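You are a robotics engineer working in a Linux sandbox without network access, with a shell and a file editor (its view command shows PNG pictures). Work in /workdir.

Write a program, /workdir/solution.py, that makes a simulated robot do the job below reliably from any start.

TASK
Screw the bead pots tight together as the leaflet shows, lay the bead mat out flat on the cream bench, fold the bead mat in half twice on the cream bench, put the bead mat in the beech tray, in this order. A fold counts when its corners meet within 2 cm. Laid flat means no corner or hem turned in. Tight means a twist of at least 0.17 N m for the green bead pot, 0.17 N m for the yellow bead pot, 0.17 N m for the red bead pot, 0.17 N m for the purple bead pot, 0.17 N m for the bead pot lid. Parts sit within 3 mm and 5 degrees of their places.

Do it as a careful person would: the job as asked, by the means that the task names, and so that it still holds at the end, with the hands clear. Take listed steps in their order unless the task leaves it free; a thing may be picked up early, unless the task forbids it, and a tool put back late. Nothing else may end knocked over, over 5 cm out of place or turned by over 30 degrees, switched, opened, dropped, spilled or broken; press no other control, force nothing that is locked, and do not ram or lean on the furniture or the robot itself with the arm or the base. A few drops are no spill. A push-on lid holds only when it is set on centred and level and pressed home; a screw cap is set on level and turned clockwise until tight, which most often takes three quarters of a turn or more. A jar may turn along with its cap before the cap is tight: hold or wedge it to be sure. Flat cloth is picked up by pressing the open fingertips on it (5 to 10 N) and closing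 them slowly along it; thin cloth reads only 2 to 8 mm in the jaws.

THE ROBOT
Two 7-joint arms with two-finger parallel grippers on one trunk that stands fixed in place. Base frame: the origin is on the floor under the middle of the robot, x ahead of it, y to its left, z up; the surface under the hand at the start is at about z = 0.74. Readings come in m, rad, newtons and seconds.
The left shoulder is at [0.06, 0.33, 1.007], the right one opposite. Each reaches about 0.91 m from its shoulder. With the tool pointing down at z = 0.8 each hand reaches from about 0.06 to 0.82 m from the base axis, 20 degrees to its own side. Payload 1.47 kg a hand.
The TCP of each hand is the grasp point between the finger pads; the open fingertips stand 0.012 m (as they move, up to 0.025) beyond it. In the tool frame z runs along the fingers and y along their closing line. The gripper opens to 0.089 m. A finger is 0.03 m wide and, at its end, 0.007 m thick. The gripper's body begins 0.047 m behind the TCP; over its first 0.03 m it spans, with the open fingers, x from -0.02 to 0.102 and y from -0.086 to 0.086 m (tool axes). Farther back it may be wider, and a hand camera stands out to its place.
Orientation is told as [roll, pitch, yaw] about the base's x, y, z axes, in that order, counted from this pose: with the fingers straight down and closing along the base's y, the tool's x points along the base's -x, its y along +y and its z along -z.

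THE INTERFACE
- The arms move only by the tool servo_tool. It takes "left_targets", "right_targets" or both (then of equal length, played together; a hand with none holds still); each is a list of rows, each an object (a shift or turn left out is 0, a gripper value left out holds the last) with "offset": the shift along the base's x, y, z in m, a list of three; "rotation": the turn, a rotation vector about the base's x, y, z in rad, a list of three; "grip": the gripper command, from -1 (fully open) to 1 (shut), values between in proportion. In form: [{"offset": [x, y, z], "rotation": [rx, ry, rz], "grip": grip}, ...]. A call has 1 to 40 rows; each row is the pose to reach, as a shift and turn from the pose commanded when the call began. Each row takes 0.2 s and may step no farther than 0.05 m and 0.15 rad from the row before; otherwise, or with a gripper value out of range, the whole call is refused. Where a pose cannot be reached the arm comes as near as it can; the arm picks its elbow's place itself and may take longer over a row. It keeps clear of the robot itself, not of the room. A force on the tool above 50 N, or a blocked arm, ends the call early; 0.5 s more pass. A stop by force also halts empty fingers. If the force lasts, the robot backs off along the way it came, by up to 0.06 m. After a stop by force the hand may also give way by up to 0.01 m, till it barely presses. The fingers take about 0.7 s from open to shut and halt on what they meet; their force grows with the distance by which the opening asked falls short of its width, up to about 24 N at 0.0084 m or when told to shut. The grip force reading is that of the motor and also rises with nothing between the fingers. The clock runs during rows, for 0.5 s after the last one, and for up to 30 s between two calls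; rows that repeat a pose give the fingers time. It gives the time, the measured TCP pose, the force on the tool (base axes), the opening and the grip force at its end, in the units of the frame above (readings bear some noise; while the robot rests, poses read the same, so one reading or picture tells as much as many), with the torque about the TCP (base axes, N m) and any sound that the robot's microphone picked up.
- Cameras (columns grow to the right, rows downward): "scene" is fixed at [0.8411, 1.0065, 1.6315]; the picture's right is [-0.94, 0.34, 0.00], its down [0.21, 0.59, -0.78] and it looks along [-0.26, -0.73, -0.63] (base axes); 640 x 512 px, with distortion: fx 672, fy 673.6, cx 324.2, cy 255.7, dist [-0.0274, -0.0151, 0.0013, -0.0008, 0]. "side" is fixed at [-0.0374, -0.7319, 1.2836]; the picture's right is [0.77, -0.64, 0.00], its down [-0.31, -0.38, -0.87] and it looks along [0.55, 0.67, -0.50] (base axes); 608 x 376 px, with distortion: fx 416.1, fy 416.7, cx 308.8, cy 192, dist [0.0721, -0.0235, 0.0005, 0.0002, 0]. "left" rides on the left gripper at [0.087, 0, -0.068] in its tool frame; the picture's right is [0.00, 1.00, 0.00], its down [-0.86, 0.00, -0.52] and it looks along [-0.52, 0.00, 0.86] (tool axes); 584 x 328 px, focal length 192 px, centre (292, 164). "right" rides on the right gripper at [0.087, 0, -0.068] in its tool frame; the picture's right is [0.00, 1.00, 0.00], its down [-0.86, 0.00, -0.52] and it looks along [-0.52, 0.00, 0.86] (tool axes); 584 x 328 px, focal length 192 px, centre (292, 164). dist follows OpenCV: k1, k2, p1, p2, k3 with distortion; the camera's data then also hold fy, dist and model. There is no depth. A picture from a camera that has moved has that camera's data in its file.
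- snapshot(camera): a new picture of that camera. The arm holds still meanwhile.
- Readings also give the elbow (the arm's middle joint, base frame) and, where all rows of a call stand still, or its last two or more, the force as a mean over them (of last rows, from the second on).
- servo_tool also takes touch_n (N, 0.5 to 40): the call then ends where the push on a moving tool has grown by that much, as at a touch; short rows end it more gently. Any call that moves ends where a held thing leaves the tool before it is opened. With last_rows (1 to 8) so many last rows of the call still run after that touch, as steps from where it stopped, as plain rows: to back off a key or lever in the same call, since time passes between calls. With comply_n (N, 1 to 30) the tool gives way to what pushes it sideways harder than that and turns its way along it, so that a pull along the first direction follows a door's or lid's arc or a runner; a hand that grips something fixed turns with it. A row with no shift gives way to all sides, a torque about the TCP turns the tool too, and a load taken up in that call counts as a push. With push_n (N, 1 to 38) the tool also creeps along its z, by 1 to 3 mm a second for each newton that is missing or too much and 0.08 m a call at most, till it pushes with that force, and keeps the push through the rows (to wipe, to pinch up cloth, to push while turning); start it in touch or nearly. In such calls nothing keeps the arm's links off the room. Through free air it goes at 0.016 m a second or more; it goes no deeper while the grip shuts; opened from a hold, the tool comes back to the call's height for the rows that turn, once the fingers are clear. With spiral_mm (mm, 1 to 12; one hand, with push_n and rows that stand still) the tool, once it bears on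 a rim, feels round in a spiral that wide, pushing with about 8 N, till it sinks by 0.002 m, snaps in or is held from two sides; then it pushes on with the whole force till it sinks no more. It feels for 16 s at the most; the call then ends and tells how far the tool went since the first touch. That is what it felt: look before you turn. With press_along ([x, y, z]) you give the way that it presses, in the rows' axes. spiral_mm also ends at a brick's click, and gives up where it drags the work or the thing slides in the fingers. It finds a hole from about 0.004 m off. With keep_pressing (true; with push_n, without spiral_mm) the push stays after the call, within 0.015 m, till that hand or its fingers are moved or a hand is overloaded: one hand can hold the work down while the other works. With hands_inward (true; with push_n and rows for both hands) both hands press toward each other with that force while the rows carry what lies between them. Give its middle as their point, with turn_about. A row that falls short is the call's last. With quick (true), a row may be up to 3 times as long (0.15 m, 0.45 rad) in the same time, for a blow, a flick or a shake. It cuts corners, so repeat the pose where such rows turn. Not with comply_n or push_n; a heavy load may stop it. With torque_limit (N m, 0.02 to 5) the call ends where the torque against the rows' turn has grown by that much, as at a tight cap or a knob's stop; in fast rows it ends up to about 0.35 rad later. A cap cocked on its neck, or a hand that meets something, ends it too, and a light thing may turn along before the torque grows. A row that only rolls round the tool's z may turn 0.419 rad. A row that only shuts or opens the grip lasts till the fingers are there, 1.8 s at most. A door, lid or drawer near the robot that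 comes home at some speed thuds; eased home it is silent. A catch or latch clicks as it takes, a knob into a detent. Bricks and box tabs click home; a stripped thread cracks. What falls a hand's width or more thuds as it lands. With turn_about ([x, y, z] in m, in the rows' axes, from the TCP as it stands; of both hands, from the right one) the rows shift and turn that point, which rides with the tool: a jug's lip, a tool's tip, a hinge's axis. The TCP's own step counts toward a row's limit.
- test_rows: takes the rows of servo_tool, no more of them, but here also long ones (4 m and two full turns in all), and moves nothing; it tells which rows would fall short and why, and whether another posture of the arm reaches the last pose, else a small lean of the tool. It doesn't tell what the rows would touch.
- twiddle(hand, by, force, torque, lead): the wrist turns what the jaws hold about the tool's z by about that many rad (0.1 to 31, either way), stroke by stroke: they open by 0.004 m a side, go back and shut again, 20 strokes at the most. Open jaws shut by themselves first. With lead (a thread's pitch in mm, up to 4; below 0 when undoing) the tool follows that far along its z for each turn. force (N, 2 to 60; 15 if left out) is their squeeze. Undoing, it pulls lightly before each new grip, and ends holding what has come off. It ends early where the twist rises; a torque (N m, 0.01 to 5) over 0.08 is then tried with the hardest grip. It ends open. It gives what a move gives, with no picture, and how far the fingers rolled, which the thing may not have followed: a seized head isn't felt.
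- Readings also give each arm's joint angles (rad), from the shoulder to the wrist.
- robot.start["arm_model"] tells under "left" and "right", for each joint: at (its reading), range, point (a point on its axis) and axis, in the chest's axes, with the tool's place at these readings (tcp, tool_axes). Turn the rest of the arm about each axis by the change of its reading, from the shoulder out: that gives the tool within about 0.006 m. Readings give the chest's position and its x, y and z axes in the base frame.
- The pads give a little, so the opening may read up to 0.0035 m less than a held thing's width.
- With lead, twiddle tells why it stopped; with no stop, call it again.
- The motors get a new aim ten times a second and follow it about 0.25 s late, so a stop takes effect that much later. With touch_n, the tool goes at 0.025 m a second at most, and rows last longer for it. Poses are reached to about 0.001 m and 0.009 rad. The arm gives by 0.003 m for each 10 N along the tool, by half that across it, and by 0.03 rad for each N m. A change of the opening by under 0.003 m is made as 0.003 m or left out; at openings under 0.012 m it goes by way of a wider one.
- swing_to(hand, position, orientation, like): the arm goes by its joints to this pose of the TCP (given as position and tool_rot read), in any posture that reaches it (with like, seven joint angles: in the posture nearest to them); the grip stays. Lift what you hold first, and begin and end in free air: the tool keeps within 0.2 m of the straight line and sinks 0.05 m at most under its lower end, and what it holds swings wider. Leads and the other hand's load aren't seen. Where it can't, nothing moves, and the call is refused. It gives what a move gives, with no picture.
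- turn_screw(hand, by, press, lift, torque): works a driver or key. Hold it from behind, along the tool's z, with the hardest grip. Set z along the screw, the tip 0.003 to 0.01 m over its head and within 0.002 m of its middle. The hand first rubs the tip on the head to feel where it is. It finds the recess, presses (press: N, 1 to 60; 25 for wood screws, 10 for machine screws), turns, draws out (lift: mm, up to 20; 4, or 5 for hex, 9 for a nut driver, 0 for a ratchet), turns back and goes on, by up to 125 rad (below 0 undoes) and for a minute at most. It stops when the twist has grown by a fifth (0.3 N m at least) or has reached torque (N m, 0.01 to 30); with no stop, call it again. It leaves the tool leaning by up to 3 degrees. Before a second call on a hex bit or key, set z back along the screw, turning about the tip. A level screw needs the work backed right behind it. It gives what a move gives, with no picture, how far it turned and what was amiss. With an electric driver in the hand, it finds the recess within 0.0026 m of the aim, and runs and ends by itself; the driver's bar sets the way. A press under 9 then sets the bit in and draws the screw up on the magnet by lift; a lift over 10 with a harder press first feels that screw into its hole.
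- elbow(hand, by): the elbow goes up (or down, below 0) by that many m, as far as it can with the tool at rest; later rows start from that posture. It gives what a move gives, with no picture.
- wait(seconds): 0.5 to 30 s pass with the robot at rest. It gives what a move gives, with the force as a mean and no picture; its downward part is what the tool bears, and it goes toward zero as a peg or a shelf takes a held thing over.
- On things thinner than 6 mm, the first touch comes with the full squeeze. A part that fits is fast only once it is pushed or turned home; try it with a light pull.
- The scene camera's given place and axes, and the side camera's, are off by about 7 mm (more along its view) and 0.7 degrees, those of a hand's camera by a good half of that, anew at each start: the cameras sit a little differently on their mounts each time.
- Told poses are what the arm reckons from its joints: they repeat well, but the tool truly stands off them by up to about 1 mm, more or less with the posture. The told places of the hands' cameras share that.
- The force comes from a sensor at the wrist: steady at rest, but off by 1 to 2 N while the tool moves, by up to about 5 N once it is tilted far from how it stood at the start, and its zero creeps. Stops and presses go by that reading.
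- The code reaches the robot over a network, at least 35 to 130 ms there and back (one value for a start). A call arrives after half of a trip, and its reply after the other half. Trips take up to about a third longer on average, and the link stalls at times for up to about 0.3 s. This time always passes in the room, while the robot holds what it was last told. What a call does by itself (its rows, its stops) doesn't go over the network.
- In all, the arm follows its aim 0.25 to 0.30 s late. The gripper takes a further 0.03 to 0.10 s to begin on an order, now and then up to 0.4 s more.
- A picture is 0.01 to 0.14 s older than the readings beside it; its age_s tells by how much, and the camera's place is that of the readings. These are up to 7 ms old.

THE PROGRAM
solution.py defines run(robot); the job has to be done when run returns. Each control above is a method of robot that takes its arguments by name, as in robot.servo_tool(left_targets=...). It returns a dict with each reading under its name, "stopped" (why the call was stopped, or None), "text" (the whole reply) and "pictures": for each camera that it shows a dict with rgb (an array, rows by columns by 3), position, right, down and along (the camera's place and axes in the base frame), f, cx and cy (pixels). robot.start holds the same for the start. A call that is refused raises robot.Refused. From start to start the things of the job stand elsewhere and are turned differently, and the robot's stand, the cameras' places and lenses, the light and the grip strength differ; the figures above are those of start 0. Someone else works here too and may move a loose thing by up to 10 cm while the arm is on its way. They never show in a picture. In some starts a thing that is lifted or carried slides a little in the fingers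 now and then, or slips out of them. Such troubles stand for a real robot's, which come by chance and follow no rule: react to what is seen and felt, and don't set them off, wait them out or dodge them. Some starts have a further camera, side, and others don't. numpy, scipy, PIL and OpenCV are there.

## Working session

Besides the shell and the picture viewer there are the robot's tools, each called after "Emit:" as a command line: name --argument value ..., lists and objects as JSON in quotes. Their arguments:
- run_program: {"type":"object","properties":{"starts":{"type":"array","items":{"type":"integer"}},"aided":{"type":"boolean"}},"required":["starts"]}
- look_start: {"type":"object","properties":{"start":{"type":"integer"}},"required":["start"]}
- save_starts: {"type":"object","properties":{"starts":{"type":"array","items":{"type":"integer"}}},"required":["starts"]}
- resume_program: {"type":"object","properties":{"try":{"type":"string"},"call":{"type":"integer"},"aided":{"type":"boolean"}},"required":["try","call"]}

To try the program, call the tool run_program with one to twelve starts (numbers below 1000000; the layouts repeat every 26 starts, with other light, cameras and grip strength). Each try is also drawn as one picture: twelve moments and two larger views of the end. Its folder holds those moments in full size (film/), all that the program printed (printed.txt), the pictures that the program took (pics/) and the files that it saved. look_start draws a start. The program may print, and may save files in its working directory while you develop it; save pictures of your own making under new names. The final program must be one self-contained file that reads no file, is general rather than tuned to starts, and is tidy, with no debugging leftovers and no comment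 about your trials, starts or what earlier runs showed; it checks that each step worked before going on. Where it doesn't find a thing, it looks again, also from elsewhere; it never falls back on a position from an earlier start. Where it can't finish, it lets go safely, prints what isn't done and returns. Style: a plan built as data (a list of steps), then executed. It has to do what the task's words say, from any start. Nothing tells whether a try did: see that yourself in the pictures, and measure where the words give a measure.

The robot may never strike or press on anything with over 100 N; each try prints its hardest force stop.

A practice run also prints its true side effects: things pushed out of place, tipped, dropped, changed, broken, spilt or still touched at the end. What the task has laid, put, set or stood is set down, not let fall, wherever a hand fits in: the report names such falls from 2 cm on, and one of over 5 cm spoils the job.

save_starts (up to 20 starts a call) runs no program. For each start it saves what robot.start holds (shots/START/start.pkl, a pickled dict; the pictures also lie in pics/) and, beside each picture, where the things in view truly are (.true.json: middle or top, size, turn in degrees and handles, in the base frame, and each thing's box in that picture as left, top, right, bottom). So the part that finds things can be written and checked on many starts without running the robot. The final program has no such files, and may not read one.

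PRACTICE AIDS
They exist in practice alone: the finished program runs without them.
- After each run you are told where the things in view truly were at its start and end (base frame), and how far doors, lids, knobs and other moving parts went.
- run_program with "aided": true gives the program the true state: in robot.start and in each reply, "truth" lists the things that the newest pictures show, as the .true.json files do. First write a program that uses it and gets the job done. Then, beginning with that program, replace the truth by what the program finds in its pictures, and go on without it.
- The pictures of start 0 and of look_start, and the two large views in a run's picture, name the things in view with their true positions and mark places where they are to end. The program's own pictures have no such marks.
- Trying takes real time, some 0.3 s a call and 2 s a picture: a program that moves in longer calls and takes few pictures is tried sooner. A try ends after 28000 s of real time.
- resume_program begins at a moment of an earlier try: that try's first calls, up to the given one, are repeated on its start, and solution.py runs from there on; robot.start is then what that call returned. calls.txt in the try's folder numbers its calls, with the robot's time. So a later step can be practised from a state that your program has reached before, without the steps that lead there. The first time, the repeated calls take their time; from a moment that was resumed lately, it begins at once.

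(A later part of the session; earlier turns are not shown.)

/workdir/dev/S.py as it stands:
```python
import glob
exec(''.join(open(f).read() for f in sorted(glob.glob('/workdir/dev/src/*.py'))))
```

```bash
cd /workdir/dev; cat src/40_scene.py src/50_worker.py
```

```text
# ---------------------------------------------------------------- room to move

# Balls that cover a hand, in tool axes: x, y, z, radius, and the share of the opening that adds to y.
HAND_BALLS = np.array(
    [(x, sign * y, z, radius, sign * 0.5) for sign in (1, -1) for x, y, z, radius in (
        (0.009, 0.005, 0.016, 0.006), (-0.009, 0.005, 0.016, 0.006), (0.008, 0.007, 0.002, 0.009),
        (-0.008, 0.007, 0.002, 0.009), (0.0, 0.014, -0.022, 0.018), (0.0, 0.026, -0.048, 0.020))]
    + [(x, y, -0.072, 0.026, 0.0) for x in (0.04, 0.078) for y in (-0.02, 0.02)]
    + [(0.0, y, -0.075, 0.028, 0.0) for y in (-0.04, 0.0, 0.04)]
    + [(-0.032, y, -0.098, 0.024, 0.0) for y in (-0.015, 0.015)]
    + [(0.0, 0.0, z, 0.047, 0.0) for z in (-0.135, -0.17, -0.21, -0.25)])
MARGIN = 0.014
MAT_HEIGHT = 0.065


def hand_balls(poses, width, hang=0.0):
    """Balls (x, y, z, radius) that cover a hand at each pose, with a round load that hangs so far under it."""
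    at = np.array([pose.at for pose in poses])[:, None]
    axes = Rotation.from_euler("xyz", [pose.angles for pose in poses]).as_matrix() @ TOOL_DOWN
    centres = at + (HAND_BALLS[:, :3] + np.outer(HAND_BALLS[:, 4], (0, width, 0))) @ axes.transpose(0, 2, 1)
    radii = HAND_BALLS[:, 3]
    if hang:
        rims = np.array([(*(POT_RADIUS * toward(angle)), -depth) for angle in np.arange(10) * math.tau / 10
                         for depth in np.arange(hang, 0.0, -0.03)])
        centres, radii = np.concatenate([centres, at + rims], 1), np.concatenate([radii, np.full(len(rims), 0.001)])
    return np.concatenate([centres, np.broadcast_to(radii[:, None], (*centres.shape[:2], 1))], -1)


def prism_gap(aside, over):
    """The distance from an upright solid, given that from its side and that from its top."""
    return np.hypot(np.maximum(aside, 0), np.maximum(over, 0)) + np.minimum(np.maximum(aside, over), 0)


class Scene:
    """What is known of the things on the bench. The tower is listed under its lowest part."""

    def __init__(self, bench, leaflet, tray):
        self.bench, self.leaflet, self.tray = bench, leaflet, tray
        self.grid = Grid(bench.low, bench.high, 0.005)
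        self.from_mat = np.ones(self.grid.points.shape[:2])
        self.places = {}
        self.stack = [BLUE]

    def top_of(self, part):
        """The topmost part of what stands in this part's place, and the height of its foot."""
        return (self.stack[-1], POT_PITCH * (len(self.stack) - 1)) if part is BLUE else (part, 0.0)

    def height(self, part):
        top, foot = self.top_of(part)
        return foot + top.height

    def gap(self, balls, ignore=None):
        """Each ball's distance from the nearest hard thing."""
        xy, height = balls[..., :2], balls[..., 2] - BENCH_Z
        depth, across = np.moveaxis(self.leaflet.local(xy), -1, 0)
        face = 0.86 * (0.6 * height - depth - LEAFLET_DEPTH / 2)
        gaps = [prism_gap(prism_gap(np.abs(across) - LEAFLET_WIDTH / 2, face), height - LEAFLET_HEIGHT),
                prism_gap(self.tray.outside(xy), height - TRAY_HEIGHT)]
        gaps += [prism_gap(np.linalg.norm(xy - place, axis=-1) - POT_RADIUS, height - self.height(part))
                 for part, place in self.places.items() if part is not ignore]
        return np.min(gaps, axis=0) - balls[..., 3]

    def mat_gap(self, balls):
        aside = self.grid.value(self.from_mat, np.clip(balls[..., :2], self.grid.low, self.grid.points[-1, -1]))
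        return prism_gap(aside, balls[..., 2] - BENCH_Z - MAT_HEIGHT) - balls[..., 3]

    def room(self, xy, ignore=None):
        """How far a place is from other things and from the bench's edge."""
        low = np.concatenate([above(xy, 0.0), np.zeros((*xy.shape[:-1], 1))], -1)
        return np.min([self.gap(low, ignore), self.mat_gap(low), -self.bench.outside(xy)], axis=0)


def ways(start, goal):
    """Lists of poses that lead from one pose to another: straight, or level by way of one point."""
    yield [goal]
    rings = [end.at[:2] + radius * toward(angle) for end, radius in ((goal, 0.11), (goal, 0.17), (start, 0.13))
             for angle in np.arange(10) * math.tau / 10]
    for level in (0.0, 0.035, 0.065, 0.11, 0.17, 0.23):
        level += min(start.height, goal.height)
        first, second = max(level, start.height), max(level, goal.height)
        for via in (start.at[:2], goal.at[:2], *rings):
            for turned in (goal, start):
                yield [start.over(start.at, first), turned.over(via, first), turned.over(via, second),
                       goal.over(goal.at, second), goal]


def way_cost(start, way, loaded):
    """Its length; with a load, the stretches count more the higher they run."""
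    return sum((dist(a.at, b.at) + 0.03 * dist(a.angles, b.angles)) * (1 + loaded * 12 * (a.height + b.height))
               for a, b in zip([start, *way], way))


def route(scene, side, start, goal, width, hang, other):
    """The cheapest way that keeps clear of the things and of the balls of the other hand, or None."""
    def gaps(poses):
        balls = hand_balls(poses, width, hang)
        apart = np.linalg.norm(balls[:, :, None, :3] - other[:, :3], axis=-1) - balls[:, :, 3:] - other[:, 3]
        return np.stack([scene.gap(balls).min(1), scene.mat_gap(balls).min(1), apart.min((1, 2)) - 0.02])

    ends = gaps([start, goal])
    for way in sorted(ways(start, goal), key=lambda way: way_cost(start, way, bool(hang))):
        if not all(pose.at[0] > 0.2 and reaches(side, pose) for pose in way[1:-1]):
            continue
        poses = [pose for a, b in zip([start, *way], way) for pose in a.blend(b, a.steps_to(b, 0.015, 0.2))]
        away = np.array([[dist(pose.at, end.at) for pose in poses] for end in (start, goal)])
        needed = np.minimum(MARGIN, (ends[:, :, None] + 0.15 * np.maximum(away - 0.04, 0)).min(1) - 0.002)
        if (gaps(poses) >= needed).all():
            return way
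    return None


# ---------------------------------------------------------------- the worker

def other_side(side):
    return SIDES[1 - SIDES.index(side)]


class Worker:
    """The robot together with what it has learnt of the scene."""

    def __init__(self, robot):
        self.arms = Arms(robot)
        self.cameras = {side: Camera(robot.start["pictures"][side]) for side in SIDES}
        self.sightings, self.landmarks = [], {}
        self.scene = None
        self.hang = dict.fromkeys(SIDES, 0.0)

    def look(self, side):
        view = View(self.arms.robot.snapshot(camera=side)["pictures"][side], self.cameras[side])
        if self.scene:
            view.hide(leaflet_corners(self.scene.leaflet))
        return view

    def balls(self, side):
        return hand_balls([self.arms.pose(side)], self.arms.opening(side), self.hang[side])[0]

    def travel(self, side, goal, settle=1):
        """Moves a hand through free air; returns why it stopped early, if it did."""
        arms = self.arms
        width = max(arms.opening(side), goal.width or 0.0)
        way = route(self.scene, side, arms.pose(side), goal, width, self.hang[side], self.balls(other_side(side)))
        if way is None:
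            raise Trouble(f"the {side} hand finds no free way")
        note("travel", side, [(p.at.round(3).tolist(), round(p.yaw, 1)) for p in way])  # dev
        way = [replace(pose, width=goal.width) for pose in way]
        stopped = arms.go(side, *way, step=0.03 if self.hang[side] else 0.04, settle=settle)
        if stopped == "out of reach" and arms.awkward(side) and not self.hang[side]:
            arms.resettle(side, self.rest_pose(side).at)
        note("   travel end", arms.read(side, "elbow"), arms.read(side, "joint angles"))  # dev
        if not self.hang[side]:
            arms.raise_elbow(side)
        return stopped

    def rest_pose(self, side):
        outward = OUTWARD[side]
        aside = np.clip(outward * self.scene.bench.centre[1] + 0.55, 0.15, 0.6)
        return Pose(above((0.3, outward * aside), 0.23), outward * 0.9, width=FULL_OPENING)

    def rest(self, side):
        if dist(self.arms.at(side), self.rest_pose(side).at) > 0.03:
            self.travel(side, self.rest_pose(side), settle=0)

    def outline(self, view, part, guess):
        top, foot = self.scene.top_of(part)
        return Outline(view, top, guess, foot)

    def outline_place(self, view, part, *guesses):
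        """The exact place of a part, or of the tower, that stands near one of the guesses, or None."""
        xy, contrast = max((self.outline(view, part, guess).fit() for guess in guesses), key=lambda fit: fit[1])
        DEV["n"] > 13 and note("   fit", part.name, contrast)  # dev
        return xy if contrast > 0.19 else None

    def add_sighting(self, view, part, xy):
        landmark = self.landmarks.setdefault(part, len(self.sightings))
        self.sightings.append(Sighting(view, landmark, xy, *self.outline(view, part, xy).stretches(xy)))

    def calibrate(self):
        if self.sightings:
            places = calibrate(list(self.cameras.values()), self.sightings)
            self.scene.places.update({part: places[landmark] for part, landmark in self.landmarks.items()})

    def moved(self, part, xy=None):
        """Notes a part's new place, or that it has none."""
        self.landmarks.pop(part, None)
        self.scene.places.pop(part, None)
        if xy is not None:
            self.scene.places[part] = np.array(xy[:2])

    def recognise(self, views, part, grid):
        top, foot = self.scene.top_of(part)
        free = (self.scene.leaflet.outside(grid.points) > 0.01) & (self.scene.bench.outside(grid.points) < -0.012)
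        return spot(views, top, grid, foot, free)

    def keep_track(self, view, part):
        """Notes it if a view shows that a part was moved; returns how surely it shows the part."""
        last = self.scene.places[part]
        xy, sure = self.recognise([view], part, Grid.around(last, 0.16, 0.003))
        if dist(xy, last) > 0.03 and sure > 0.6:
            note("moved", part.name, last, xy, sure)  # dev
            self.moved(part, xy)
        return (xy, sure) if dist(xy, self.scene.places[part]) < 0.03 else (last, 0.0)

    def locate(self, side, part, close=False):
        """Looks at a part from where the hand is and keeps track of its neighbours; returns its place or None."""
        view = self.look(side)
        for neighbour, xy in list(self.scene.places.items()):
            if neighbour is not part and dist(xy, self.arms.at(side)[:2]) < 0.2:
                self.keep_track(view, neighbour)
        for neighbour, xy in self.scene.places.items():
            if dist(xy, view.origin[:2]) < dist(self.scene.places[part], view.origin[:2]):
                view.hide(can_corners(xy, self.scene.height(neighbour)))
        xy = self.outline_place(view, part, self.scene.places[part]) if close else None
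        if xy is None:
            rough, sure = self.keep_track(view, part)
            xy = self.outline_place(view, part, rough, self.scene.places[part]) if sure > 0.42 else None
        if xy is None:
            return None
        if dist(xy, self.scene.places[part]) > 0.005:
            self.moved(part, xy)
        self.add_sighting(view, part, xy)
        self.calibrate()
        self.scene.places[part] = self.outline(view, part, xy).fit(0.004)[0]
        return self.scene.places[part]

    def lookouts(self):
        """Poses from which the hands, between them, see the whole bench."""
        near, middle = self.scene.bench.low[0], self.scene.bench.centre[1]
        for forward, aside in ((0.2, 0.3), (0.2, 0.0), (0.2, -0.3), (0.36, 0.42), (0.36, -0.42), (0.08, 0.12)):
            xy = np.array([near + forward, middle + aside])
            side = "left" if xy[1] > -0.02 else "right"
            while not reaches(side, Pose(above(xy, 0.22), 0.0)):
                xy += 0.02 * unit(SHOULDER[side][:2] - xy)
            yield side, Pose(above(xy, 0.22), bearing(side, xy) + OUTWARD[side] * 0.1, 0.15, FULL_OPENING)

    def search(self, part):
        """Looks round the bench till a part is seen."""
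        for side in SIDES:
            if self.arms.pose(side).height < 0.2:
                self.arms.go(side, self.arms.pose(side).over(self.arms.at(side), 0.21))
        views, grid = [], Grid(self.scene.bench.low, self.scene.bench.high, 0.003)
        for side, pose in self.lookouts():
            self.rest(other_side(side))
            self.travel(side, pose)
            views.append(self.look(side))
            xy, sure = self.recognise(views, part, grid)
            note("search", part.name, xy, sure)  # dev
            if sure > 0.62:
                break
        if sure < 0.35:
            raise Trouble(f"the {part.name} is nowhere to be seen")
        self.moved(part, xy)

    def map_mat(self, views):
        """Notes where the heaped mat lies."""
        scene = self.scene
        covered = fused(views, scene.grid, mat_share, 0.02)[0] > 0.45
        if BLUE in scene.places:
            covered &= np.linalg.norm(scene.grid.points - scene.places[BLUE], axis=-1) > 0.036
        covered = largest_patch(covered & (scene.leaflet.outside(scene.grid.points) > 0))
        if covered.any():
            scene.from_mat = ndimage.distance_transform_edt(~covered) * scene.grid.cell


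def largest_patch(mask):
    labels, count = ndimage.label(mask)
    return labels == 1 + np.argmax(np.bincount(labels.ravel(), minlength=2)[1:]) if count else mask


def survey(worker):
    """Looks over the bench from several sides, finds the things and calibrates the hands' cameras."""
    arms = worker.arms
    views = [View(arms.robot.start["pictures"][side], worker.cameras[side]) for side in SIDES]
    middle = (arms.at("left")[1] + arms.at("right")[1]) / 2 - 0.04
    for side in SIDES:
        if arms.awkward(side):
            arms.resettle(side, arms.at(side) + (-0.03, OUTWARD[side] * 0.08, 0.05))
    for shift in (0.0, 0.08, -0.08):
        arms.follow({side: [Pose(above((0.42, middle + shift + OUTWARD[side] * 0.3), 0.27), 0.0, 0.25, FULL_OPENING)]
                     for side in SIDES}, settle=1)
        views += [worker.look(side) for side in SIDES]
        arms.follow({side: [Pose(above((0.47, middle + shift - 0.04 + OUTWARD[side] * 0.2), 0.17), OUTWARD[side] * 0.8)]
                     for side in SIDES})
        for turn in (2.2, 1.7):
            arms.roll({side: OUTWARD[side] * turn for side in SIDES}, settle=1)
            views += [worker.look(side) for side in SIDES]
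        arms.roll({side: OUTWARD[side] * -2.9 for side in SIDES})
        bench = find_bench(views)
        leaflet, tray = (find(views, bench) if bench else None for find in (find_leaflet, find_tray))
        if leaflet and tray:
            break
    else:
        raise Trouble("the bench, the leaflet or the tray is not to be seen")
    worker.scene = Scene(bench, leaflet, tray)
    for view in views:
        view.hide(leaflet_corners(leaflet))
    for part in TOWER:
        xy, sure = worker.recognise(views, part, Grid(bench.low, bench.high, 0.003))
        note("survey", part.name, xy, sure, off(part, xy))  # dev
        if sure > 0.45:
            worker.moved(part, xy)
            for view in views:
                if (exact := worker.outline_place(view, part, xy)) is not None:
                    worker.add_sighting(view, part, exact)
    worker.calibrate()
    worker.map_mat(views)
    for part in TOWER:
        if part not in worker.scene.places:
            worker.search(part)
```

```bash
cd /workdir/dev; cat src/60_pots.py src/90_plan.py; cat devlog.py build.py lg.sh
```

```text
# ---------------------------------------------------------------- the bead pots

NECK, POT_WEIGHT = 0.003, 0.7
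SEATING_TWIST, TIGHT_TWIST = 0.07, 0.33
HOLDER = Pose(above((0.0, 0.0), 0.056), math.radians(-100), math.radians(78), FULL_OPENING)


def hang_of(scene, part, pitch=0.0):
    """How far under the TCP the foot of a held part, or of the tower, is."""
    top, foot = scene.top_of(part)
    tips = tip_length(2 * POT_RADIUS) * math.cos(pitch) + 0.015 * abs(math.sin(pitch))
    return foot + tips + (0.003 if top is LID else 0.008)


def grasps(worker, part, sides, pitches=(0.0,), liked=None):
    """The grasps that have room around a part, as (cost, side, pose), the best first."""
    scene, found = worker.scene, []
    xy = scene.places[part]
    for side in sides:
        low, high = yaw_range(side, xy)
        poses = [Pose(above(xy, hang_of(scene, part, pitch)), yaw, pitch, width)
                 for pitch in pitches for width in (0.074, 0.062) for yaw in np.linspace(low, high, 23)]
        for pose in poses:
            if reaches(side, pose, pose.raised(0.06)):
                balls = hand_balls([pose, pose.raised(0.03), pose.raised(0.06)], pose.width)
                gap, mat_gap = scene.gap(balls, part).min(), scene.mat_gap(balls).min()
                sight_line = np.array([*above(xy - 0.045 * toward(pose.yaw), 0.02), 0.015])
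                hidden = min(scene.gap(sight_line, part), scene.mat_gap(sight_line[None])[0]) < 0
                turn = abs(pose.yaw - (liked(side) if liked else worker.arms.pose(side).yaw))
                cost = (200 * max(0.02 - gap, 0) + 120 * max(0.015 - mat_gap, 0) + 0.3 * turn + 2 * abs(pose.pitch)
                        + (pose.width < 0.07) + 2 * hidden + 2 * dist(SHOULDER[side][:2], xy))
                found += [(cost, side, pose)] * bool(gap > 0.005)
    return sorted(found, key=lambda grasp: grasp[0])


def pick(worker, part, choices):
    """Takes a part or the tower by the best of choices(); returns the hand, or None if there is no choice."""
    arms, scene = worker.arms, worker.scene
    for _ in range(8):
        if part not in scene.places:
            worker.search(part)
        if not (found := choices()):
            return None
        _, side, pose = found[0]
        worker.rest(other_side(side))
        worker.travel(side, pose.raised(0.06))
        xy = worker.locate(side, part)
        note("hover", part.name, side, round(pose.yaw, 2), pose.pitch, pose.width, xy, off(part, xy))  # dev
        if xy is None:
            worker.search(part)
            continue
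        pose = pose.over(xy)
        if dist(xy, arms.at(side)[:2]) > 0.015 or scene.gap(hand_balls([pose], pose.width), part).min() < 0.003:
            continue
        arms.go(side, pose.raised(scene.top_of(part)[0].height + 0.002), settle=1)
        xy = None if arms.go(side, pose, step=0.01, touch_n=8) else worker.locate(side, part, close=True)
        note("down", xy, off(part, xy), arms.now["stopped"])  # dev
        if xy is not None and dist(xy, pose.at[:2]) < 0.007:
            arms.go_exactly(side, pose.over(xy))
            if abs(arms.grip(side, 0.0) - 2 * POT_RADIUS) < 0.004:
                worker.hang[side] = arms.pose(side).height
                worker.moved(part)
                return side
            arms.grip(side, pose.width)
        arms.go(side, arms.pose(side).raised(0.06))
    raise Trouble(f"the {part.name} could not be taken")


def holds(worker, side):
    return worker.hang[side] > 0 and worker.arms.opening(side) > 2 * POT_RADIUS - 0.005


def let_go(worker, side, width=0.07):
    arms = worker.arms
    arms.ease(side)
    arms.grip(side, width)
    worker.hang[side] = 0.0
    arms.go(side, arms.pose(side).raised(0.055))


def carry(worker, side, part, goal):
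    """Carries what a hand holds to a pose; if it is lost on the way, its likely place is noted."""
    arms = worker.arms
    stopped = worker.travel(side, goal)
    if holds(worker, side):
        return not stopped
    note("lost", part.name, arms.at(side), stopped)  # dev
    worker.hang[side] = 0.0
    worker.moved(part, arms.at(side))
    arms.go(side, arms.pose(side).raised(0.05, width=FULL_OPENING))
    worker.search(part)
    return False


def put_down(worker, side, part, xy, period=math.tau):
    """Sets what a hand holds on the bench; returns whether it got there."""
    arms = worker.arms
    pose, hang = arms.pose(side), worker.hang[side]
    low, high = yaw_range(side, xy)
    poses = [pose.over(xy, hang + 0.012, yaw=yaw) for yaw in np.linspace(low, high, 23)]
    gaps = worker.scene.gap(hand_balls([pose.raised(-0.012) for pose in poses], 0.07)).min(1)
    costs = [200 * max(0.025 - gap, 0) + 0.3 * abs(goal.yaw - pose.yaw) + 99 * (not reaches(side, goal))
             for goal, gap in zip(poses, gaps)]
    if not carry(worker, side, part, poses[np.argmin(costs)]) and not holds(worker, side):
        return False
    arms.go(side, arms.pose(side).raised(-0.024), step=0.004, touch_n=3)
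    worker.moved(part, arms.at(side))
    let_go(worker, side)
    return dist(worker.scene.places[part], xy) < 0.02


def upright_reach(scene, side):
    return np.minimum(*(spare_reach(side, above(scene.grid.points, height)) for height in (0.03, 0.2))) > 0.02


def free_place(scene, part, side, site, near):
    """A place with room, in the reach of this hand and of one that reaches the tower's site."""
    points = scene.grid.points
    served = np.any([upright_reach(scene, hand) for hand in SIDES
                     if spare_reach(hand, above(site, 0.03)) > 0.02], axis=0)
    apart = np.linalg.norm(points - site, axis=-1)
    score = (np.minimum(scene.room(points, part), 0.06) + np.minimum(apart, 0.14)
             - 0.05 * np.linalg.norm(points - near, axis=-1) - ~(served & upright_reach(scene, side)))
    return scene.grid.best(score)[0]


def shift(worker, part, site):
    """Moves a part that is hard to get at, or in the way, to an open place."""
    side = pick(worker, part, lambda: grasps(worker, part, SIDES, (0.0, 0.35, -0.35, 0.6, 0.8, 1.0)))
    if side is None:
        raise Trouble(f"no hand can get at the {part.name}")
    put_down(worker, side, part, free_place(worker.scene, part, side, site, worker.arms.at(side)[:2]))


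def choose_site(scene):
    """Where the tower is built: with room for the turning hand, and in reach along with the parts."""
    points, blue = scene.grid.points, scene.places[BLUE]
    reach = {side: upright_reach(scene, side) for side in SIDES}
    fixed = np.min([scene.leaflet.outside(points) - 0.10, scene.tray.outside(points) - 0.05, scene.from_mat - 0.06,
                    -scene.bench.outside(points) - 0.07, points[..., 0] - 0.32], axis=0)
    cost = 100 * np.maximum(-fixed, 0) + 50 * ~reach["left"] + 0.6 * (np.linalg.norm(points - blue, axis=-1) > 0.004)
    for part, xy in scene.places.items():
        apart = np.linalg.norm(points - xy, axis=-1)
        served = np.any([reach[side] & (spare_reach(side, above(xy, 0.03)) > 0.02) for side in SIDES], axis=0)
        cost += 1.2 * ~served + 0.3 * apart
        if part is not BLUE:
            cost += 1.5 * (apart < room_needed(part)) + 8 * np.maximum(0.14 - apart, 0)
    return scene.grid.best(-cost)[0]


def room_needed(part):
    """How far from the tower a part must stand to be fetched when its turn comes."""
    return (0.0, 0.075, 0.085, 0.10, 0.105, 0.105)[TOWER.index(part)]


def stand_base(worker):
    """Clears a site for the tower and stands the lowest pot on it."""
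    scene = worker.scene
    site = choose_site(scene)
    note("site", site, {p.name[:3]: round(dist(xy, site), 3) for p, xy in scene.places.items()})  # dev
    for _ in range(12):
        near = [part for part in TOWER[1:] if dist(scene.places[part], site) < room_needed(part) - 0.005]
        if near:
            shift(worker, near[0], site)
        elif dist(scene.places[BLUE], site) < 0.012:
            return
        elif side := pick(worker, BLUE, lambda: grasps(worker, BLUE, hands_for(site))):
            put_down(worker, side, BLUE, site)
        else:
            shift(worker, BLUE, site)
    raise Trouble("no site could be cleared for the tower")


def hands_for(xy):
    return [side for side in SIDES if min(spare_reach(side, above(xy, [0.03, 0.2][k])) for k in (0, 1)) > REACH_MARGIN]


def screwing_yaw(side, xy):
    """The yaw from which a hand can turn farthest clockwise."""
    return yaw_range(side, xy)[1] - 0.1


def line_up(worker, side, part):
    """Brings the held part exactly over the tower; returns whether it did."""
    arms, scene = worker.arms, worker.scene
    hang = worker.hang[side]
    for _ in range(6):
        xy = scene.places[BLUE]
        if side not in hands_for(xy):
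            return False
        over = Pose(above(xy, scene.height(BLUE) + hang + 0.016), screwing_yaw(side, xy))
        if dist(arms.at(side), over.at) > 0.012 and not carry(worker, side, part, over):
            return False
        xy = worker.locate(side, BLUE, close=True)
        held, contrast = Outline(worker.look(side), part, arms.at(side)[:2], arms.pose(side).height - hang).fit(0.006)
        note("line up", xy, off(BLUE, xy), "held", (held - arms.at(side)[:2]) * 1000, off(part, held), contrast)  # dev
        slid = (held - arms.at(side)[:2]) @ toward(over.yaw)
        if xy is None or contrast < 0.12 or abs(slid) > 0.003 or not holds(worker, side):
            return False
        if dist(xy, held) < 0.012:
            arms.go_exactly(side, over.over(xy - slid * toward(over.yaw)).raised(-0.009))
            return True
    return False


def turn_on(worker, side):
    """Sets the held part on the tower's neck and turns it till it is seated; returns whether it went in."""
    arms, scene = worker.arms, worker.scene
    top, foot = scene.top_of(BLUE)
    hang, start, alone = worker.hang[side], arms.pose(side), arms.weigh(side)
    arms.go(side, start.raised(-0.018), step=0.003, touch_n=3)
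    arms.rows(side, [{}] * 4, push_n=10)
    first = arms.pose(side).height
    note("set on", round(first - hang - foot, 4), arms.read(side, "ft_force"), state())  # dev
    if not holds(worker, side) or abs(first - hang - foot - POT_PITCH - NECK) > 0.005:
        return False
    arms.roll({side: -4.5}, push_n=10)
    note("turned", round(first - arms.pose(side).height, 4), arms.read(side, "ft_force"), arms.read(side, "ft_torque"), state())  # dev
    for _ in range(3):
        arms.ease(side)
        arms.grip(side, 0.062)
        arms.roll({side: 2.8})
        arms.go_exactly(side, arms.pose(side).over(start.at, first - 0.001, pitch=0.0, roll=0.0))
        arms.grip(side, 0.0)
        arms.rows(side, [{}] * 3, push_n=12)
        stopped = arms.roll({side: -2.8}, step=0.3, push_n=12, torque_limit=SEATING_TWIST)
        note("turned", round(first - arms.pose(side).height, 4), arms.read(side, "ft_force"), arms.read(side, "ft_torque"), round(arms.pose(side).yaw - start.yaw, 2), stopped, state())  # dev
        if stopped:
            break
    seated = arms.pose(side).over(arms.at(side), first - NECK)
    arms.go(side, seated.raised(0.007), step=0.004)
    gain = arms.weigh(side) - alone
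    note("weigh", gain, gain / len(scene.stack))  # dev
    if gain < 0.5 * POT_WEIGHT * len(scene.stack):
        return False
    arms.go(side, seated.raised(-0.004), step=0.003, touch_n=2)
    return True


def screw_on(worker, part):
    """Fetches a part and screws it on top of the tower."""
    arms, scene = worker.arms, worker.scene
    for _ in range(6):
        side = pick(worker, part, lambda: grasps(worker, part, hands_for(scene.places[BLUE]),
                                                 liked=lambda hand: screwing_yaw(hand, scene.places[BLUE])))
        if side is None:
            shift(worker, part, scene.places[BLUE])
        elif line_up(worker, side, part) and turn_on(worker, side):
            scene.stack.append(part)
            worker.moved(BLUE, arms.at(side))
            let_go(worker, side)
            return
        elif holds(worker, side):
            arms.go(side, arms.pose(side).raised(0.012))
            put_down(worker, side, part, free_place(scene, part, side, scene.places[BLUE], scene.places[BLUE]))
            worker.search(BLUE)
    raise Trouble(f"the {part.name} would not go on")


def holder_poses(xy):
    """Where the right hand waits beside the tower, and where it holds the lowest pot."""
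    back = toward(HOLDER.yaw)
    return [HOLDER.over(xy + back * distance) for distance in (0.085, 0.011)]


def tightening_place(scene, near):
    grid = Grid(scene.bench.low + 0.07, scene.bench.high - 0.07, 0.02)
    places = grid.points.reshape(-1, 2)
    places = places[(spare_reach("left", above(places, 0.22)) > 0.03) & (places[:, 0] > 0.34) & (places[:, 1] < 0.42)]

    def cost(xy):
        poses = holder_poses(xy)
        balls = np.concatenate([hand_balls(poses, FULL_OPENING).reshape(-1, 4), [(*above(xy, 0.02), 0.04)],
                                [(*above(xy, 0.2), 0.11)]])
        gap = min(scene.gap(balls, BLUE).min(), scene.mat_gap(balls).min())
        return (100 * max(0.02 - gap, 0) + 9 * (not reaches("right", *poses)) + dist(xy, near)
                + 2 * dist(xy, (0.47, 0.02)))

    return min(places, key=cost)


def tighten(worker):
    """One hand holds the lowest pot while the other twists the lid, which tightens every joint between them."""
    arms, scene = worker.arms, worker.scene
    for _ in range(5):
        if "left" not in hands_for(scene.places[BLUE]):
            shift(worker, BLUE, np.array([0.45, 0.1]))
        place = tightening_place(scene, scene.places[BLUE])
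        square = yaws_like("left", place, HOLDER.yaw)[-1]
        if not pick(worker, BLUE, lambda: grasps(worker, BLUE, ["left"], liked=lambda hand: square + 0.9)):
            continue
        hang = worker.hang["left"]
        waiting, holding = holder_poses(place)
        if carry(worker, "left", BLUE, Pose(above(place, hang + 0.008), square + 0.9)):
            worker.travel("right", waiting.raised(0.1))
            arms.go("right", waiting, step=0.025)
            arms.go("left", Pose(above(place, hang + HOLDER.height - 0.006), square + 0.9), step=0.012, settle=1)
            tight = holds(worker, "left") and twist_held(worker, holding, square)
            arms.go("right", waiting, step=0.02)
            if holds(worker, "left"):
                arms.go("left", arms.pose("left").over(place, hang + 0.012), step=0.012)
            worker.rest("right")
            if holds(worker, "left"):
                put_down(worker, "left", BLUE, parking_place(scene) if tight else place)
            else:
                worker.hang["left"] = 0.0
                worker.search(BLUE)
            if tight:
                return
    raise Trouble("the tower could not be tightened")


def twist_held(worker, holding, square):
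    """Closes the right hand on the lifted tower and twists with the left; returns whether the twist was reached."""
    arms = worker.arms
    top, twist = arms.pose("left"), 0.0
    if not arms.go("right", holding, step=0.015, settle=1, touch_n=10):
        slack = arms.read("left", "ft_torque")[2]
        arms.grip("right", 0.0)
        note("holding", arms.read("left", "ft_force"), arms.read("right", "ft_force"), slack, arms.read("right", "elbow"), state())  # dev
        for _ in range(30):
            if twist > TIGHT_TWIST or not holds(worker, "left") or abs(arms.opening("right") - 2 * POT_RADIUS) > 0.004:
                break
            if arms.pose("left").yaw < square - 0.8:
                arms.grip("left", 0.062)
                arms.roll({"left": top.yaw - arms.pose("left").yaw})
                arms.go_exactly("left", top)
                arms.grip("left", 0.0)
            arms.roll({"left": -0.3 if twist < 0.25 else -0.15}, step=0.075, settle=1)
            twist = arms.read("left", "ft_torque")[2] - slack
            note("twist", round(twist, 3), round(arms.pose("left").yaw - square, 2), arms.read("right", "ft_torque"), state())  # dev
    arms.grip("right", FULL_OPENING)
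    return twist > TIGHT_TWIST


def parking_place(scene):
    """Where the finished tower is farthest from the work on the mat."""
    points = scene.grid.points
    work = Box(np.array([scene.bench.low[0] + 0.18, mat_line(scene) + 0.05]), np.array([0.40, 0.56]))
    score = (np.minimum(work.outside(points), 0.22) + 3 * np.minimum(scene.room(points, BLUE), 0.07)
             - ~upright_reach(scene, "left"))
    return scene.grid.best(score)[0]


def mat_line(scene):
    """The y about which the mat is laid out: as near straight ahead as the tray allows."""
    return max(0.0, scene.tray.corners[:, 1].max() + 0.23)


# ---------------------------------------------------------------- the plan

@dataclass(frozen=True)
class Step:
    words: str
    action: object
    arguments: tuple = ()


PLAN = [
    Step("find the things on the bench", survey),
    Step(f"stand the {BLUE.name} in the open", stand_base),
    *(Step(f"screw on the {part.name}", screw_on, (part,)) for part in TOWER[1:]),
    Step("tighten the tower and stand it aside", tighten),
]


def run(robot):
    worker = Worker(robot)
    for number, step in enumerate(PLAN):
        note("STEP", step.words)  # dev
        try:
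            step.action(worker, *step.arguments)
        except (Trouble, robot.Refused) as trouble:
            print(f"Stopped: {trouble}. Not done: " + "; ".join(left.words for left in PLAN[number:]) + ".")
            return
    print("The job is done.")
import time, traceback, pickle
np.set_printoptions(precision=4, suppress=True, linewidth=200)
DEV = {"truth": {}, "t": 0.0, "n": 0, "robot": None, "f": None, "pic": 0}
def note(*a):
    if DEV["f"] is None: DEV["f"] = open("log.txt", "w")
    print(f"[{DEV['n']} {DEV['t']:.0f}s]", *[round(x, 4) if isinstance(x, float) else x for x in a], file=DEV["f"], flush=True)
def off(part, xy):
    t = DEV["truth"].get(part.name)
    return None if t is None or xy is None else ("err", ((np.array(xy) - t["centre"][:2]) * 1000).round(1).tolist())
def state():
    if "truth" not in DEV["robot"].start: return ""
    DEV["robot"].snapshot(camera="left"); DEV["robot"].snapshot(camera="right")
    T = [DEV["truth"].get(p.name) for p in TOWER]; b = T[0]
    on = [t for t in T if t and dist(t["centre"][:2], b["centre"][:2]) < .03]
    return (f"B{[round(v * 1000) for v in np.subtract(b['centre'], (0, 0, .74))]}/{b['tilt']:.0f} ".replace(", ", ",") +
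            " ".join(f"{(u['centre'][2] - l['centre'][2]) * 1000:.0f}:{(l['yaw'] - u['yaw']) % 360:.0f}" for l, u in zip(on, on[1:])) +
            f" top{((np.array(on[-1]['centre']) - b['centre'])[:2] * 1000).round().astype(int).tolist()}/{on[-1]['tilt']:.0f}")
class Proxy:
    def __init__(self, robot): self.r = robot; self.start = robot.start; self.Refused = robot.Refused; self.keep(robot.start)
    def keep(self, r):
        for t in r.get("truth", []):
            if "centre" in t: DEV["truth"][t["name"]] = t
        DEV["t"] = r.get("time_s", DEV["t"])
    def __getattr__(self, name):
        def f(**k):
            r = getattr(self.r, name)(**k); DEV["n"] += 1; self.keep(r)
            if r.get("stopped") and "force on the tool changed" not in r["stopped"] and "torque" not in r["stopped"] or "out of reach" in r["text"]:
                note("  !", name, r.get("stopped"), [l for l in r["text"].splitlines() if "out of reach" in l])
            for l in r["text"].splitlines():
                if "sound" in l.lower() or "heard" in l.lower(): note("  ~", l)
            return r
        return f
_run = run
def run(robot):
    DEV["robot"] = Proxy(robot)
    try: MAIN(DEV["robot"])
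    except Exception:
        note(traceback.format_exc()); print(traceback.format_exc()[-700:])
    note("END", state(), "cpu", time.process_time())
MAIN = _run
import sys,glob,re
args=sys.argv[1:]; final='--final' in args; args=[a for a in args if a!='--final']
src=''.join(open(f).read() for f in sorted(glob.glob('/workdir/dev/src/*.py')))
src=src.rstrip()+'\n'
if final: src=''.join(l for l in src.splitlines(True) if not l.rstrip().endswith('# dev'))
else: args=['/workdir/dev/devlog.py']+args
for f in args: src+='\n\n'+open(f).read()
compile(src,'solution.py','exec')
open('/workdir/solution.py','w').write(src)
#!/bin/bash
# lg.sh run from to [pattern-to-drop]
awk -v a=$2 -v b=$3 '{n=substr($1,2)+0; if($1!~/^\[/||(n>=a&&n<=b))print}' /workdir/runs/$1/log.txt | grep -Ev "${4:-travel|survey|  fit}" | sed -E "s/\('err', (\[[^]]*\])\)/e\1/g; s/ +/ /g; s/ bead pot//g; s/np.float64//g; s/stopped in row [0-9]+ \((left|right) hand\)://g" | cut -c1-${5:-210}
```

```bash
cd /workdir/dev; ./lg.sh 026_start15 40 400 'travel|survey' | head -70; echo ------; ./lg.sh 026_start22 40 400 'travel|survey' | head -60
```

```text
[45 62s] set on 0.0288 [-1.8 -1.4 8.9] B[513,-25,15]/0 30:203 top[0, 0]/0
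[48 65s] turned 0.0014 [2.6 0.8 8.8] [-0.08 0.06 0.03] B[519,-25,16]/1 27:67 top[0, 0]/1
[58 79s] turned 0.002 [-0.3 0. 1.1] [0.02 0.07 0. ] -4.25  the torque grew by the amount asked; the commanded pose is now the measured one B[515,-23,16]/0 26:180 top[0, 0]/0
[60 82s] weigh 0.8 0.8
[63 86s] STEP screw on the yellow
[64 91s] elbow right [-0.1092 -0.4811 1.1999] [ 0.527 -0.946 -1.045 2.332 -0.784 1.459 -2.396]
[65 92s] elbow right [-0.052 -0.3681 1.2799] [ 0.021 -0.522 -0.752 2.381 -0.38 1.183 -2.751]
[67 96s] fit yellow 0.3272
[67 96s] hover yellow left 1.98 0.6 0.074 [0.7936 0.1267] e[-4.4, 5.7]
[70 100s] fit yellow 0.2706
[70 100s] down [0.7934 0.1245] e[-4.6, 3.5] None
[79 115s] fit yellow 0.4916
[79 115s] hover yellow left 4.73 0.0 0.074 [0.7127 0.1469] e[-0.3, 0.9]
[82 118s] fit yellow 0.4405
[82 118s] down [0.7123 0.147 ] e[-0.7, 1.0] None
[87 126s] fit blue 0.1547
[88 126s] line up None None held [-0.0625 1.4375] e[-0.2, 2.6] 0.5
[97 145s] search blue [ 0.521 -0.029] 0.8938
[100 153s] fit yellow 0.3539
[100 153s] hover yellow left 4.07 0.0 0.074 [0.5226 0.0976] e[-13.4, -16.4]
[102 155s] fit yellow 0.3551
[102 155s] hover yellow left 3.78 0.0 0.074 [0.5215 0.1047] e[-14.5, -9.3]
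[105 159s] fit yellow 0.3701
[105 159s] down [0.5149 0.0971] e[-21.1, -16.9] None
[108 161s] fit yellow 0.3179
[108 161s] hover yellow left 3.78 0.0 0.074 [0.5232 0.1067] e[-12.8, -7.3]
[111 164s] fit yellow 0.4003
[111 164s] down [0.5131 0.0981] e[-22.9, -15.9] None
[114 167s] fit yellow 0.385
[114 167s] hover yellow left 3.53 0.0 0.074 [0.521 0.111] e[-15.0, -3.0]
[116 169s] fit yellow 0.3612
[116 169s] hover yellow left 3.81 0.0 0.074 [0.5219 0.1026] e[-14.1, -11.4]
[119 172s] fit yellow 0.3635
[119 172s] down [0.514 0.0985] e[-22.0, -15.5] None
[122 175s] fit yellow 0.3541
[122 175s] hover yellow left 3.53 0.0 0.074 [0.5196 0.1108] e[-16.4, -3.2]
[125 178s] fit yellow 0.4495
[125 178s] down [0.511 0.102] e[-25.0, -12.0] None
[128 181s] fit yellow 0.3485
[128 181s] hover yellow left 3.53 0.0 0.074 [0.5211 0.1098] e[-14.9, -4.2]
[131 184s] fit yellow 0.4673
[131 184s] down [0.5102 0.1025] e[-25.8, -11.5] None
[134 187s] fit yellow 0.3612
[134 187s] hover yellow left 3.53 0.0 0.074 [0.5221 0.1093] e[-13.9, -4.7]
[137 190s] fit yellow 0.4385
[137 190s] down [0.5107 0.1025] e[-25.3, -11.5] None
[140 191s] END B[515,-24,16]/0 26:181 top[0, 0]/0 cpu 9.2774
------
[42 59s] set on 0.0288 [-0.3 -2.4 8.7] B[385,31,15]/0 30:277 top[0, 0]/0
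[45 62s] turned 0.002 [ 1. -2. 9.7] [-0.12 -0.07 0.03] B[386,32,15]/0 27:171 top[0, 0]/0
[55 75s] turned 0.0013 [-0.1 -0.3 0.4] [-0.01 -0.03 0. ] -3.55  the torque grew by the amount asked; the commanded pose is now the measured one B[388,32,16]/0 26:257 top[0, 0]/0
[57 78s] weigh 0.6 0.6
[60 81s] STEP screw on the yellow
[64 94s] fit yellow 0.4652
[64 94s] hover yellow left 4.57 0.0 0.074 [0.6047 0.2322] e[0.7, -0.8]
[67 97s] fit yellow 0.4343
[67 97s] down [0.604 0.2321] e[0.0, -0.9] None
[71 104s] fit blue 0.1758
[72 104s] line up None None held [0.4375 0.6875] e[0.6, -0.6] 0.4283
[81 122s] search blue [0.388 0.023] 0.9239
[84 129s] fit yellow 0.447
[84 129s] hover yellow right 0.69 0.0 0.074 [ 0.3562 -0.0844] e[15.2, 14.6]
[86 130s] fit yellow 0.4087
[86 130s] hover yellow right 0.69 0.0 0.074 [ 0.3516 -0.0875] e[10.6, 11.5]
[89 133s] fit yellow 0.3783
[89 133s] down [ 0.3605 -0.0789] e[19.5, 20.1] None
[92 137s] fit yellow 0.3726
[92 137s] hover yellow right 0.7 0.0 0.074 [ 0.3504 -0.0895] e[9.4, 9.5]
[95 140s] fit yellow 0.4535
[95 140s] down [ 0.339 -0.0974] e[-2.0, 1.6] None
[98 142s] fit yellow 0.4694
[98 142s] hover yellow right 0.69 0.0 0.074 [ 0.3561 -0.0843] e[15.1, 14.7]
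[100 144s] fit yellow 0.4088
[100 144s] hover yellow right 0.69 0.0 0.074 [ 0.3512 -0.0879] e[10.2, 11.1]
[103 147s] fit yellow 0.4541
[103 147s] down [ 0.3396 -0.0975] e[-1.4, 1.5] None
[106 150s] fit yellow 0.48
[106 150s] hover yellow right 0.69 0.0 0.074 [ 0.3562 -0.0854] e[15.2, 13.6]
[108 151s] fit yellow 0.404
[108 151s] hover yellow right 0.69 0.0 0.074 [ 0.3511 -0.0878] e[10.1, 11.2]
[111 154s] fit yellow 0.3494
[111 154s] down [ 0.3612 -0.0797] e[20.2, 19.3] None
[114 157s] fit yellow 0.3692
[114 157s] hover yellow right 0.69 0.0 0.074 [ 0.3499 -0.0895] e[8.9, 9.5]
[116 157s] END B[388,32,16]/0 26:257 top[0, 0]/0 cpu 7.8572
```

```bash
cd /workdir/dev; cat t5.py; cat u.py | head -80; python3 t5.py 026_start15:87,100,105,111 026_start22:71,84,89,95
```

```text
import sys
from u import *
from S import *
def views_of(run,names):
    d=glob.glob(f'/workdir/runs/{run}')[0]; cams={h:Camera(loadpic(f'{d}/pics/000_{h}')) for h in SIDES}
    for h in SIDES: View(loadpic(f'{d}/pics/000_{h}'),cams[h])
    out=[]
    for n in names:
        f=picfile(run,n); p=loadpic(f)
        out.append((View(p,cams['left' if 'left' in f else 'right']),p))
    return out
if __name__=='__main__':
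    ims=[]
    for a in sys.argv[1:]:
        run,ns=a.split(':')
        for v,p in views_of(run,map(int,ns.split(','))):
            rgb=p['rgb'].copy(); m=v.clear<.5; rgb[m]=rgb[m]*.6+[90,0,0]
            ims.append(rgb[30:300,130:454])
    save('s',sheet(ims,4))
import pickle, json, numpy as np, cv2, glob, os
def load(s): return pickle.load(open(f'/workdir/shots/{s}/start.pkl','rb'))
def truth(s):
    out={}
    for f in glob.glob(f'/workdir/shots/{s}/pics/*.true.json'):
        for t in json.load(open(f))['things']:
            n=t['name']+('/top' if 'top' in t else '')
            out.setdefault(n,t)
    return out
def save(name,rgb,scale=1):
    if scale!=1: rgb=cv2.resize(rgb,None,fx=scale,fy=scale,interpolation=cv2.INTER_CUBIC)
    cv2.imwrite('/workdir/view/'+name+'.png',rgb[...,::-1] if rgb.ndim==3 else rgb)
def sheet(ims,cols,labels=None):
    h=max(i.shape[0] for i in ims); w=max(i.shape[1] for i in ims)
    rows=(len(ims)+cols-1)//cols
    o=np.zeros((rows*h,cols*w,3),np.uint8)
    for k,i in enumerate(ims):
        if i.ndim==2: i=np.dstack([i]*3)
        r,c=divmod(k,cols); o[r*h:r*h+i.shape[0],c*w:c*w+i.shape[1]]=i
        if labels is not None: cv2.putText(o,str(labels[k]),(c*w+4,r*h+16),0,0.55,(255,255,0),2)
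    return o
def proj(p,P):
    d=np.array(P,float)-p['position']; z=d@p['along']
    x=(d@p['right'])/z; y=(d@p['down'])/z
    if 'dist' in p:
        k1,k2,p1,p2,k3=p['dist']; r=x*x+y*y; s=1+k1*r+k2*r*r+k3*r**3
        x,y=x*s+2*p1*x*y+p2*(r+2*x*x),y*s+p1*(r+2*y*y)+2*p2*x*y
    return np.stack([p['cx']+p['f']*x,p['cy']+p.get('fy',p['f'])*y],-1)
def loadpic(f):
    f=f[:-4] if f.endswith('.png') else f
    p=json.load(open(f+'.json'))
    for k in('position','right','down','along','dist'):
        if k in p: p[k]=np.array(p[k])
    p['rgb']=np.ascontiguousarray(cv2.imread(f+'.png')[...,::-1]); return p
def picfile(run,call):
    d=glob.glob(f'/workdir/runs/{run}')[0]
    snaps=[int(l.split()[0]) for l in open(d+'/calls.txt') if l.split()[-1]=='snapshot']
    fs=[f for f in sorted(glob.glob(d+'/pics/*.png')) if not os.path.basename(f).startswith('000_')]
    snaps=snaps[len(snaps)-len(fs):]
    k=max(i for i,c in enumerate(snaps) if c<=call); return fs[k]
```

View /workdir/dev/view/s.png

```text
The path /workdir/dev/view/s.png does not exist. Please provide a valid path.
```

View /workdir/view/s.png

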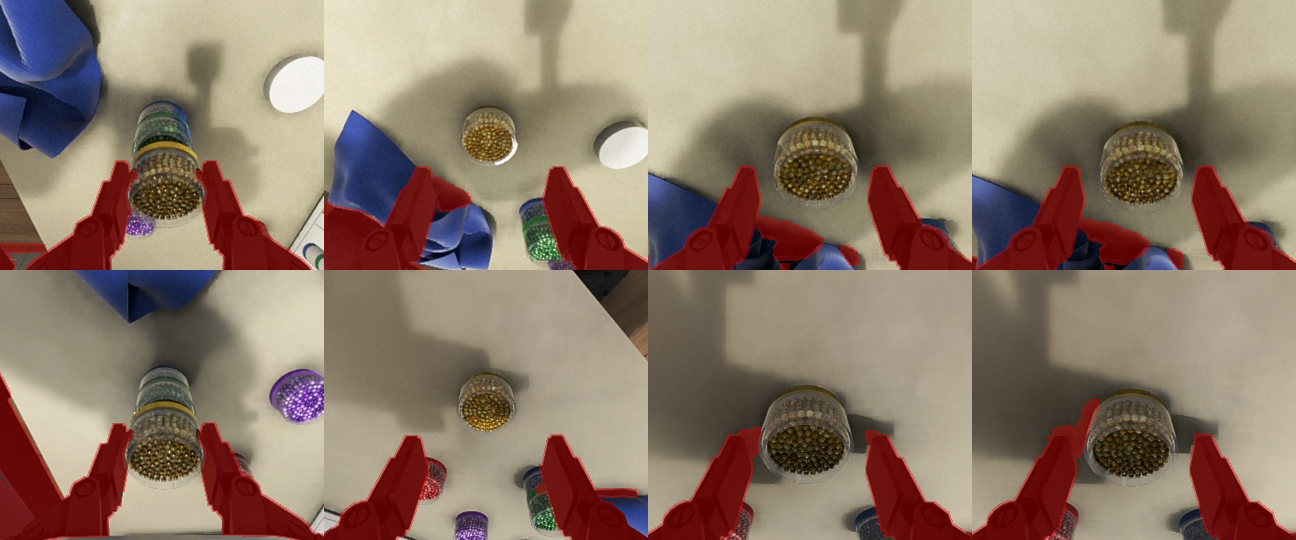

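```bash
cd /workdir/dev; ls /workdir/runs/026_start1/pics | head -12; ls /workdir/runs/; ./lg.sh 026_start1 165 400 'survey|fit|elbow|travel end' 170 | head -40; echo -----; ./lg.sh 026_start4 0 400 'travel|elbow' 170| head -30; echo ----; ./lg.sh 026_start12 190 400 'travel|elbow' 170 | head -24
```

```text
000_left.json
000_left.png
000_right.json
000_right.png
000_scene.json
000_scene.png
000_side.json
000_side.png
002_left.json
002_left.png
003_right.json
003_right.png
003_start5
004_start11
005_start11
006_start22
007_start5
008_start5
009_start22
010_start22
011_start22
012_start22
013_start22
014_start22
015_start22
016_start22
017_start22
018_start22
019_start22
020_start22
021_start22
022_start0
022_start12
022_start18
022_start2
022_start5
022_start9
023_start0
023_start2
023_start22
023_start9
024_start0
024_start2
024_start9
025_start0
025_start15
025_start18
025_start9
026_start1
026_start12
026_start15
026_start18
026_start22
026_start3
026_start4
026_start7
[165 227s] turned 0.0018 [-0.9 0.3 0.2] [ 0.01 0.08 -0.01] -3.93  the torque grew by the amount asked; the commanded pose is now the measured one B[473,-222,16]/0 26:295 
[167 230s] weigh 2.4 0.6
[170 233s] STEP screw on the lid
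[170 233s] travel right [([0.3, -0.6, 0.97], -0.9)]
[172 240s] travel left [([0.682, 0.224, 0.826], (0.8))]
[174 245s] hover lid left 0.83 0.0 0.074 [0.6837 0.226 ] e[-1.3, -1.0]
[177 247s] down [0.6833 0.2241] e[-1.7, -2.9] None
[180 252s] travel left [([0.685, 0.225, 0.778], (0.8))]
[184 257s] travel left [([0.686, 0.225, 0.826], (0.8))]
[186 258s] hover lid left 0.83 0.0 0.074 [0.6879 0.2265] e[-0.1, -0.5]
[189 261s] down [0.6877 0.2256] e[-0.3, -1.4] None
[192 265s] travel left [([0.685, 0.225, 0.778], (0.8))]
[196 270s] travel left [([0.685, 0.226, 0.826], (0.8))]
[198 272s] hover lid left 0.83 0.0 0.074 [0.6861 0.2256] e[0.1, -0.4]
[201 274s] down [0.6859 0.2245] e[-0.1, -1.5] None
[204 278s] travel left [([0.685, 0.225, 0.777], (0.8))]
[208 284s] travel left [([0.685, 0.225, 0.826], (0.8))]
[210 285s] hover lid left 0.83 0.0 0.074 [0.6866 0.2253] e[0.6, -0.7]
[213 288s] down [0.6864 0.2246] e[0.4, -1.4] None
[216 292s] travel left [([0.685, 0.225, 0.777], (0.8))]
[220 297s] travel left [([0.685, 0.225, 0.826], (0.8))]
[222 299s] hover lid left 0.83 0.0 0.074 [0.6853 0.2253] e[0.3, -0.7]
[225 301s] down [0.6854 0.225 ] e[0.4, -1.0] None
[227 304s] travel left [([0.685, 0.225, 0.778], (0.8))]
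[231 310s] travel left [([0.685, 0.225, 0.826], (0.8))]
[233 311s] hover lid left 0.83 0.0 0.074 [0.686 0.2243] e[1.0, -0.7]
[236 314s] down [0.6856 0.224 ] e[0.6, -1.0] None
[238 317s] travel left [([0.685, 0.225, 0.778], (0.8))]
[244 322s] END B[473,-222,16]/0 26:296 26:14 26:2 27:300 top[0, 0]/0 cpu 9.4517
-----
[0 0s] STEP find the things on the bench
[11 12s] survey blue [0.58 0.008] 0.7723 e[8.0, 1.0]
[11 12s] survey green [0.553 0.338] 0.0092 e[-166.0, 498.0]
[11 12s] survey yellow [ 0.511 -0.544] 0.3022 e[-216.0, -481.0]
[11 12s] survey red [0.613 0.113] 0.7997 e[9.0, 3.0]
[11 12s] survey purple [ 0.559 -0.064] 0.7992 e[7.0, 2.0]
[11 12s] survey lid [0.772 0.326] 0.7434 e[5.0, 9.0]
[17 24s] search green [0.97 0.383] 0.0117
[20 32s] search green [0.97 0.383] 0.0117
[22 35s] search green [0.97 0.383] 0.0117
[24 43s] ! servo_tool None ['left hand out of reach, approached as far as the arm can: row 12 (row 12: joint 7 at its end (1 is at the shoulder); short by 0.013 m and 0.0
[25 43s] search green [0.97 0.293] 0.0106
[27 50s] ! servo_tool None ['right hand out of reach, approached as far as the arm can: row 11 (row 11: joint 7 at its end (1 is at the shoulder); short by 0.006 m and 0.
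[28 50s] search green [ 0.67 -0.166] 0.0115
[31 58s] search green [ 0.67 -0.166] 0.0115
[33 58s] END B[572,7,16]/0 top[0, 0]/0 cpu 4.7367
----
[196 233s] turned 0.0005 [-0.4 0.6 1.5] [-0.04 0.05 -0.01] -3.51  the torque grew by the amount asked; the commanded pose is now the measured one B[531,3,16]/0 26:190 26:
[198 236s] weigh 2.3 0.575
[201 239s] STEP screw on the lid
[203 242s] fit lid 0.6412
[203 242s] hover lid left 2.43 0.6 0.074 [0.856 0.2727] e[1.0, 0.7]
[206 245s] fit lid 0.6394
[206 245s] down [0.8559 0.2726] e[0.9, 0.6] None
[215 259s] fit lid 0.5931
[215 259s] hover lid left 4.91 0.0 0.074 [0.7299 0.2712] e[0.9, 1.2]
[218 262s] fit lid 0.5114
[218 262s] down [0.7297 0.2716] e[0.7, 1.6] None
[222 269s] fit blue 0.3019
[223 269s] line up [0.5321 0.0023] e[0.1, 0.3] held [-0.8125 -0.0625] e[-0.4, 0.8] 0.4319
[230 276s] set on 0.0294 [-2.1 0.8 10.9] B[533,1,16]/0 26:190 26:271 26:335 27:6 20:54 top[0, 0]/0
[233 279s] turned 0.0021 [-2.1 0.1 9.7] [0.01 0.02 0.01] B[533,1,16]/1 26:190 26:271 26:335 27:6 18:310 top[1, 1]/1
[243 291s] turned 0.0024 [-0.3 0.5 0.2] [-0.01 0.05 0.01] -3.32  the torque grew by the amount asked; the commanded pose is now the measured one B[536,2,16]/0 26:191 26:2
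[245 295s] weigh 2.9 0.58
[248 299s] STEP tighten the tower and stand it aside
[251 306s] moved blue [0.5368 0.0017] [ 0.3978 -0.1583] 0.7683
[251 306s] fit blue 0.313
[251 306s] hover blue left 4.9 0.0 0.074 [ 0.3909 -0.1592] e[-146.1, -161.2]
[253 308s] hover blue left 4.52 0.0 0.074 None None
[256 316s] search blue [0.499 0.411] 0.7603
[259 326s] moved blue [0.499 0.411] [0.426 0.32 ] 0.7477
```

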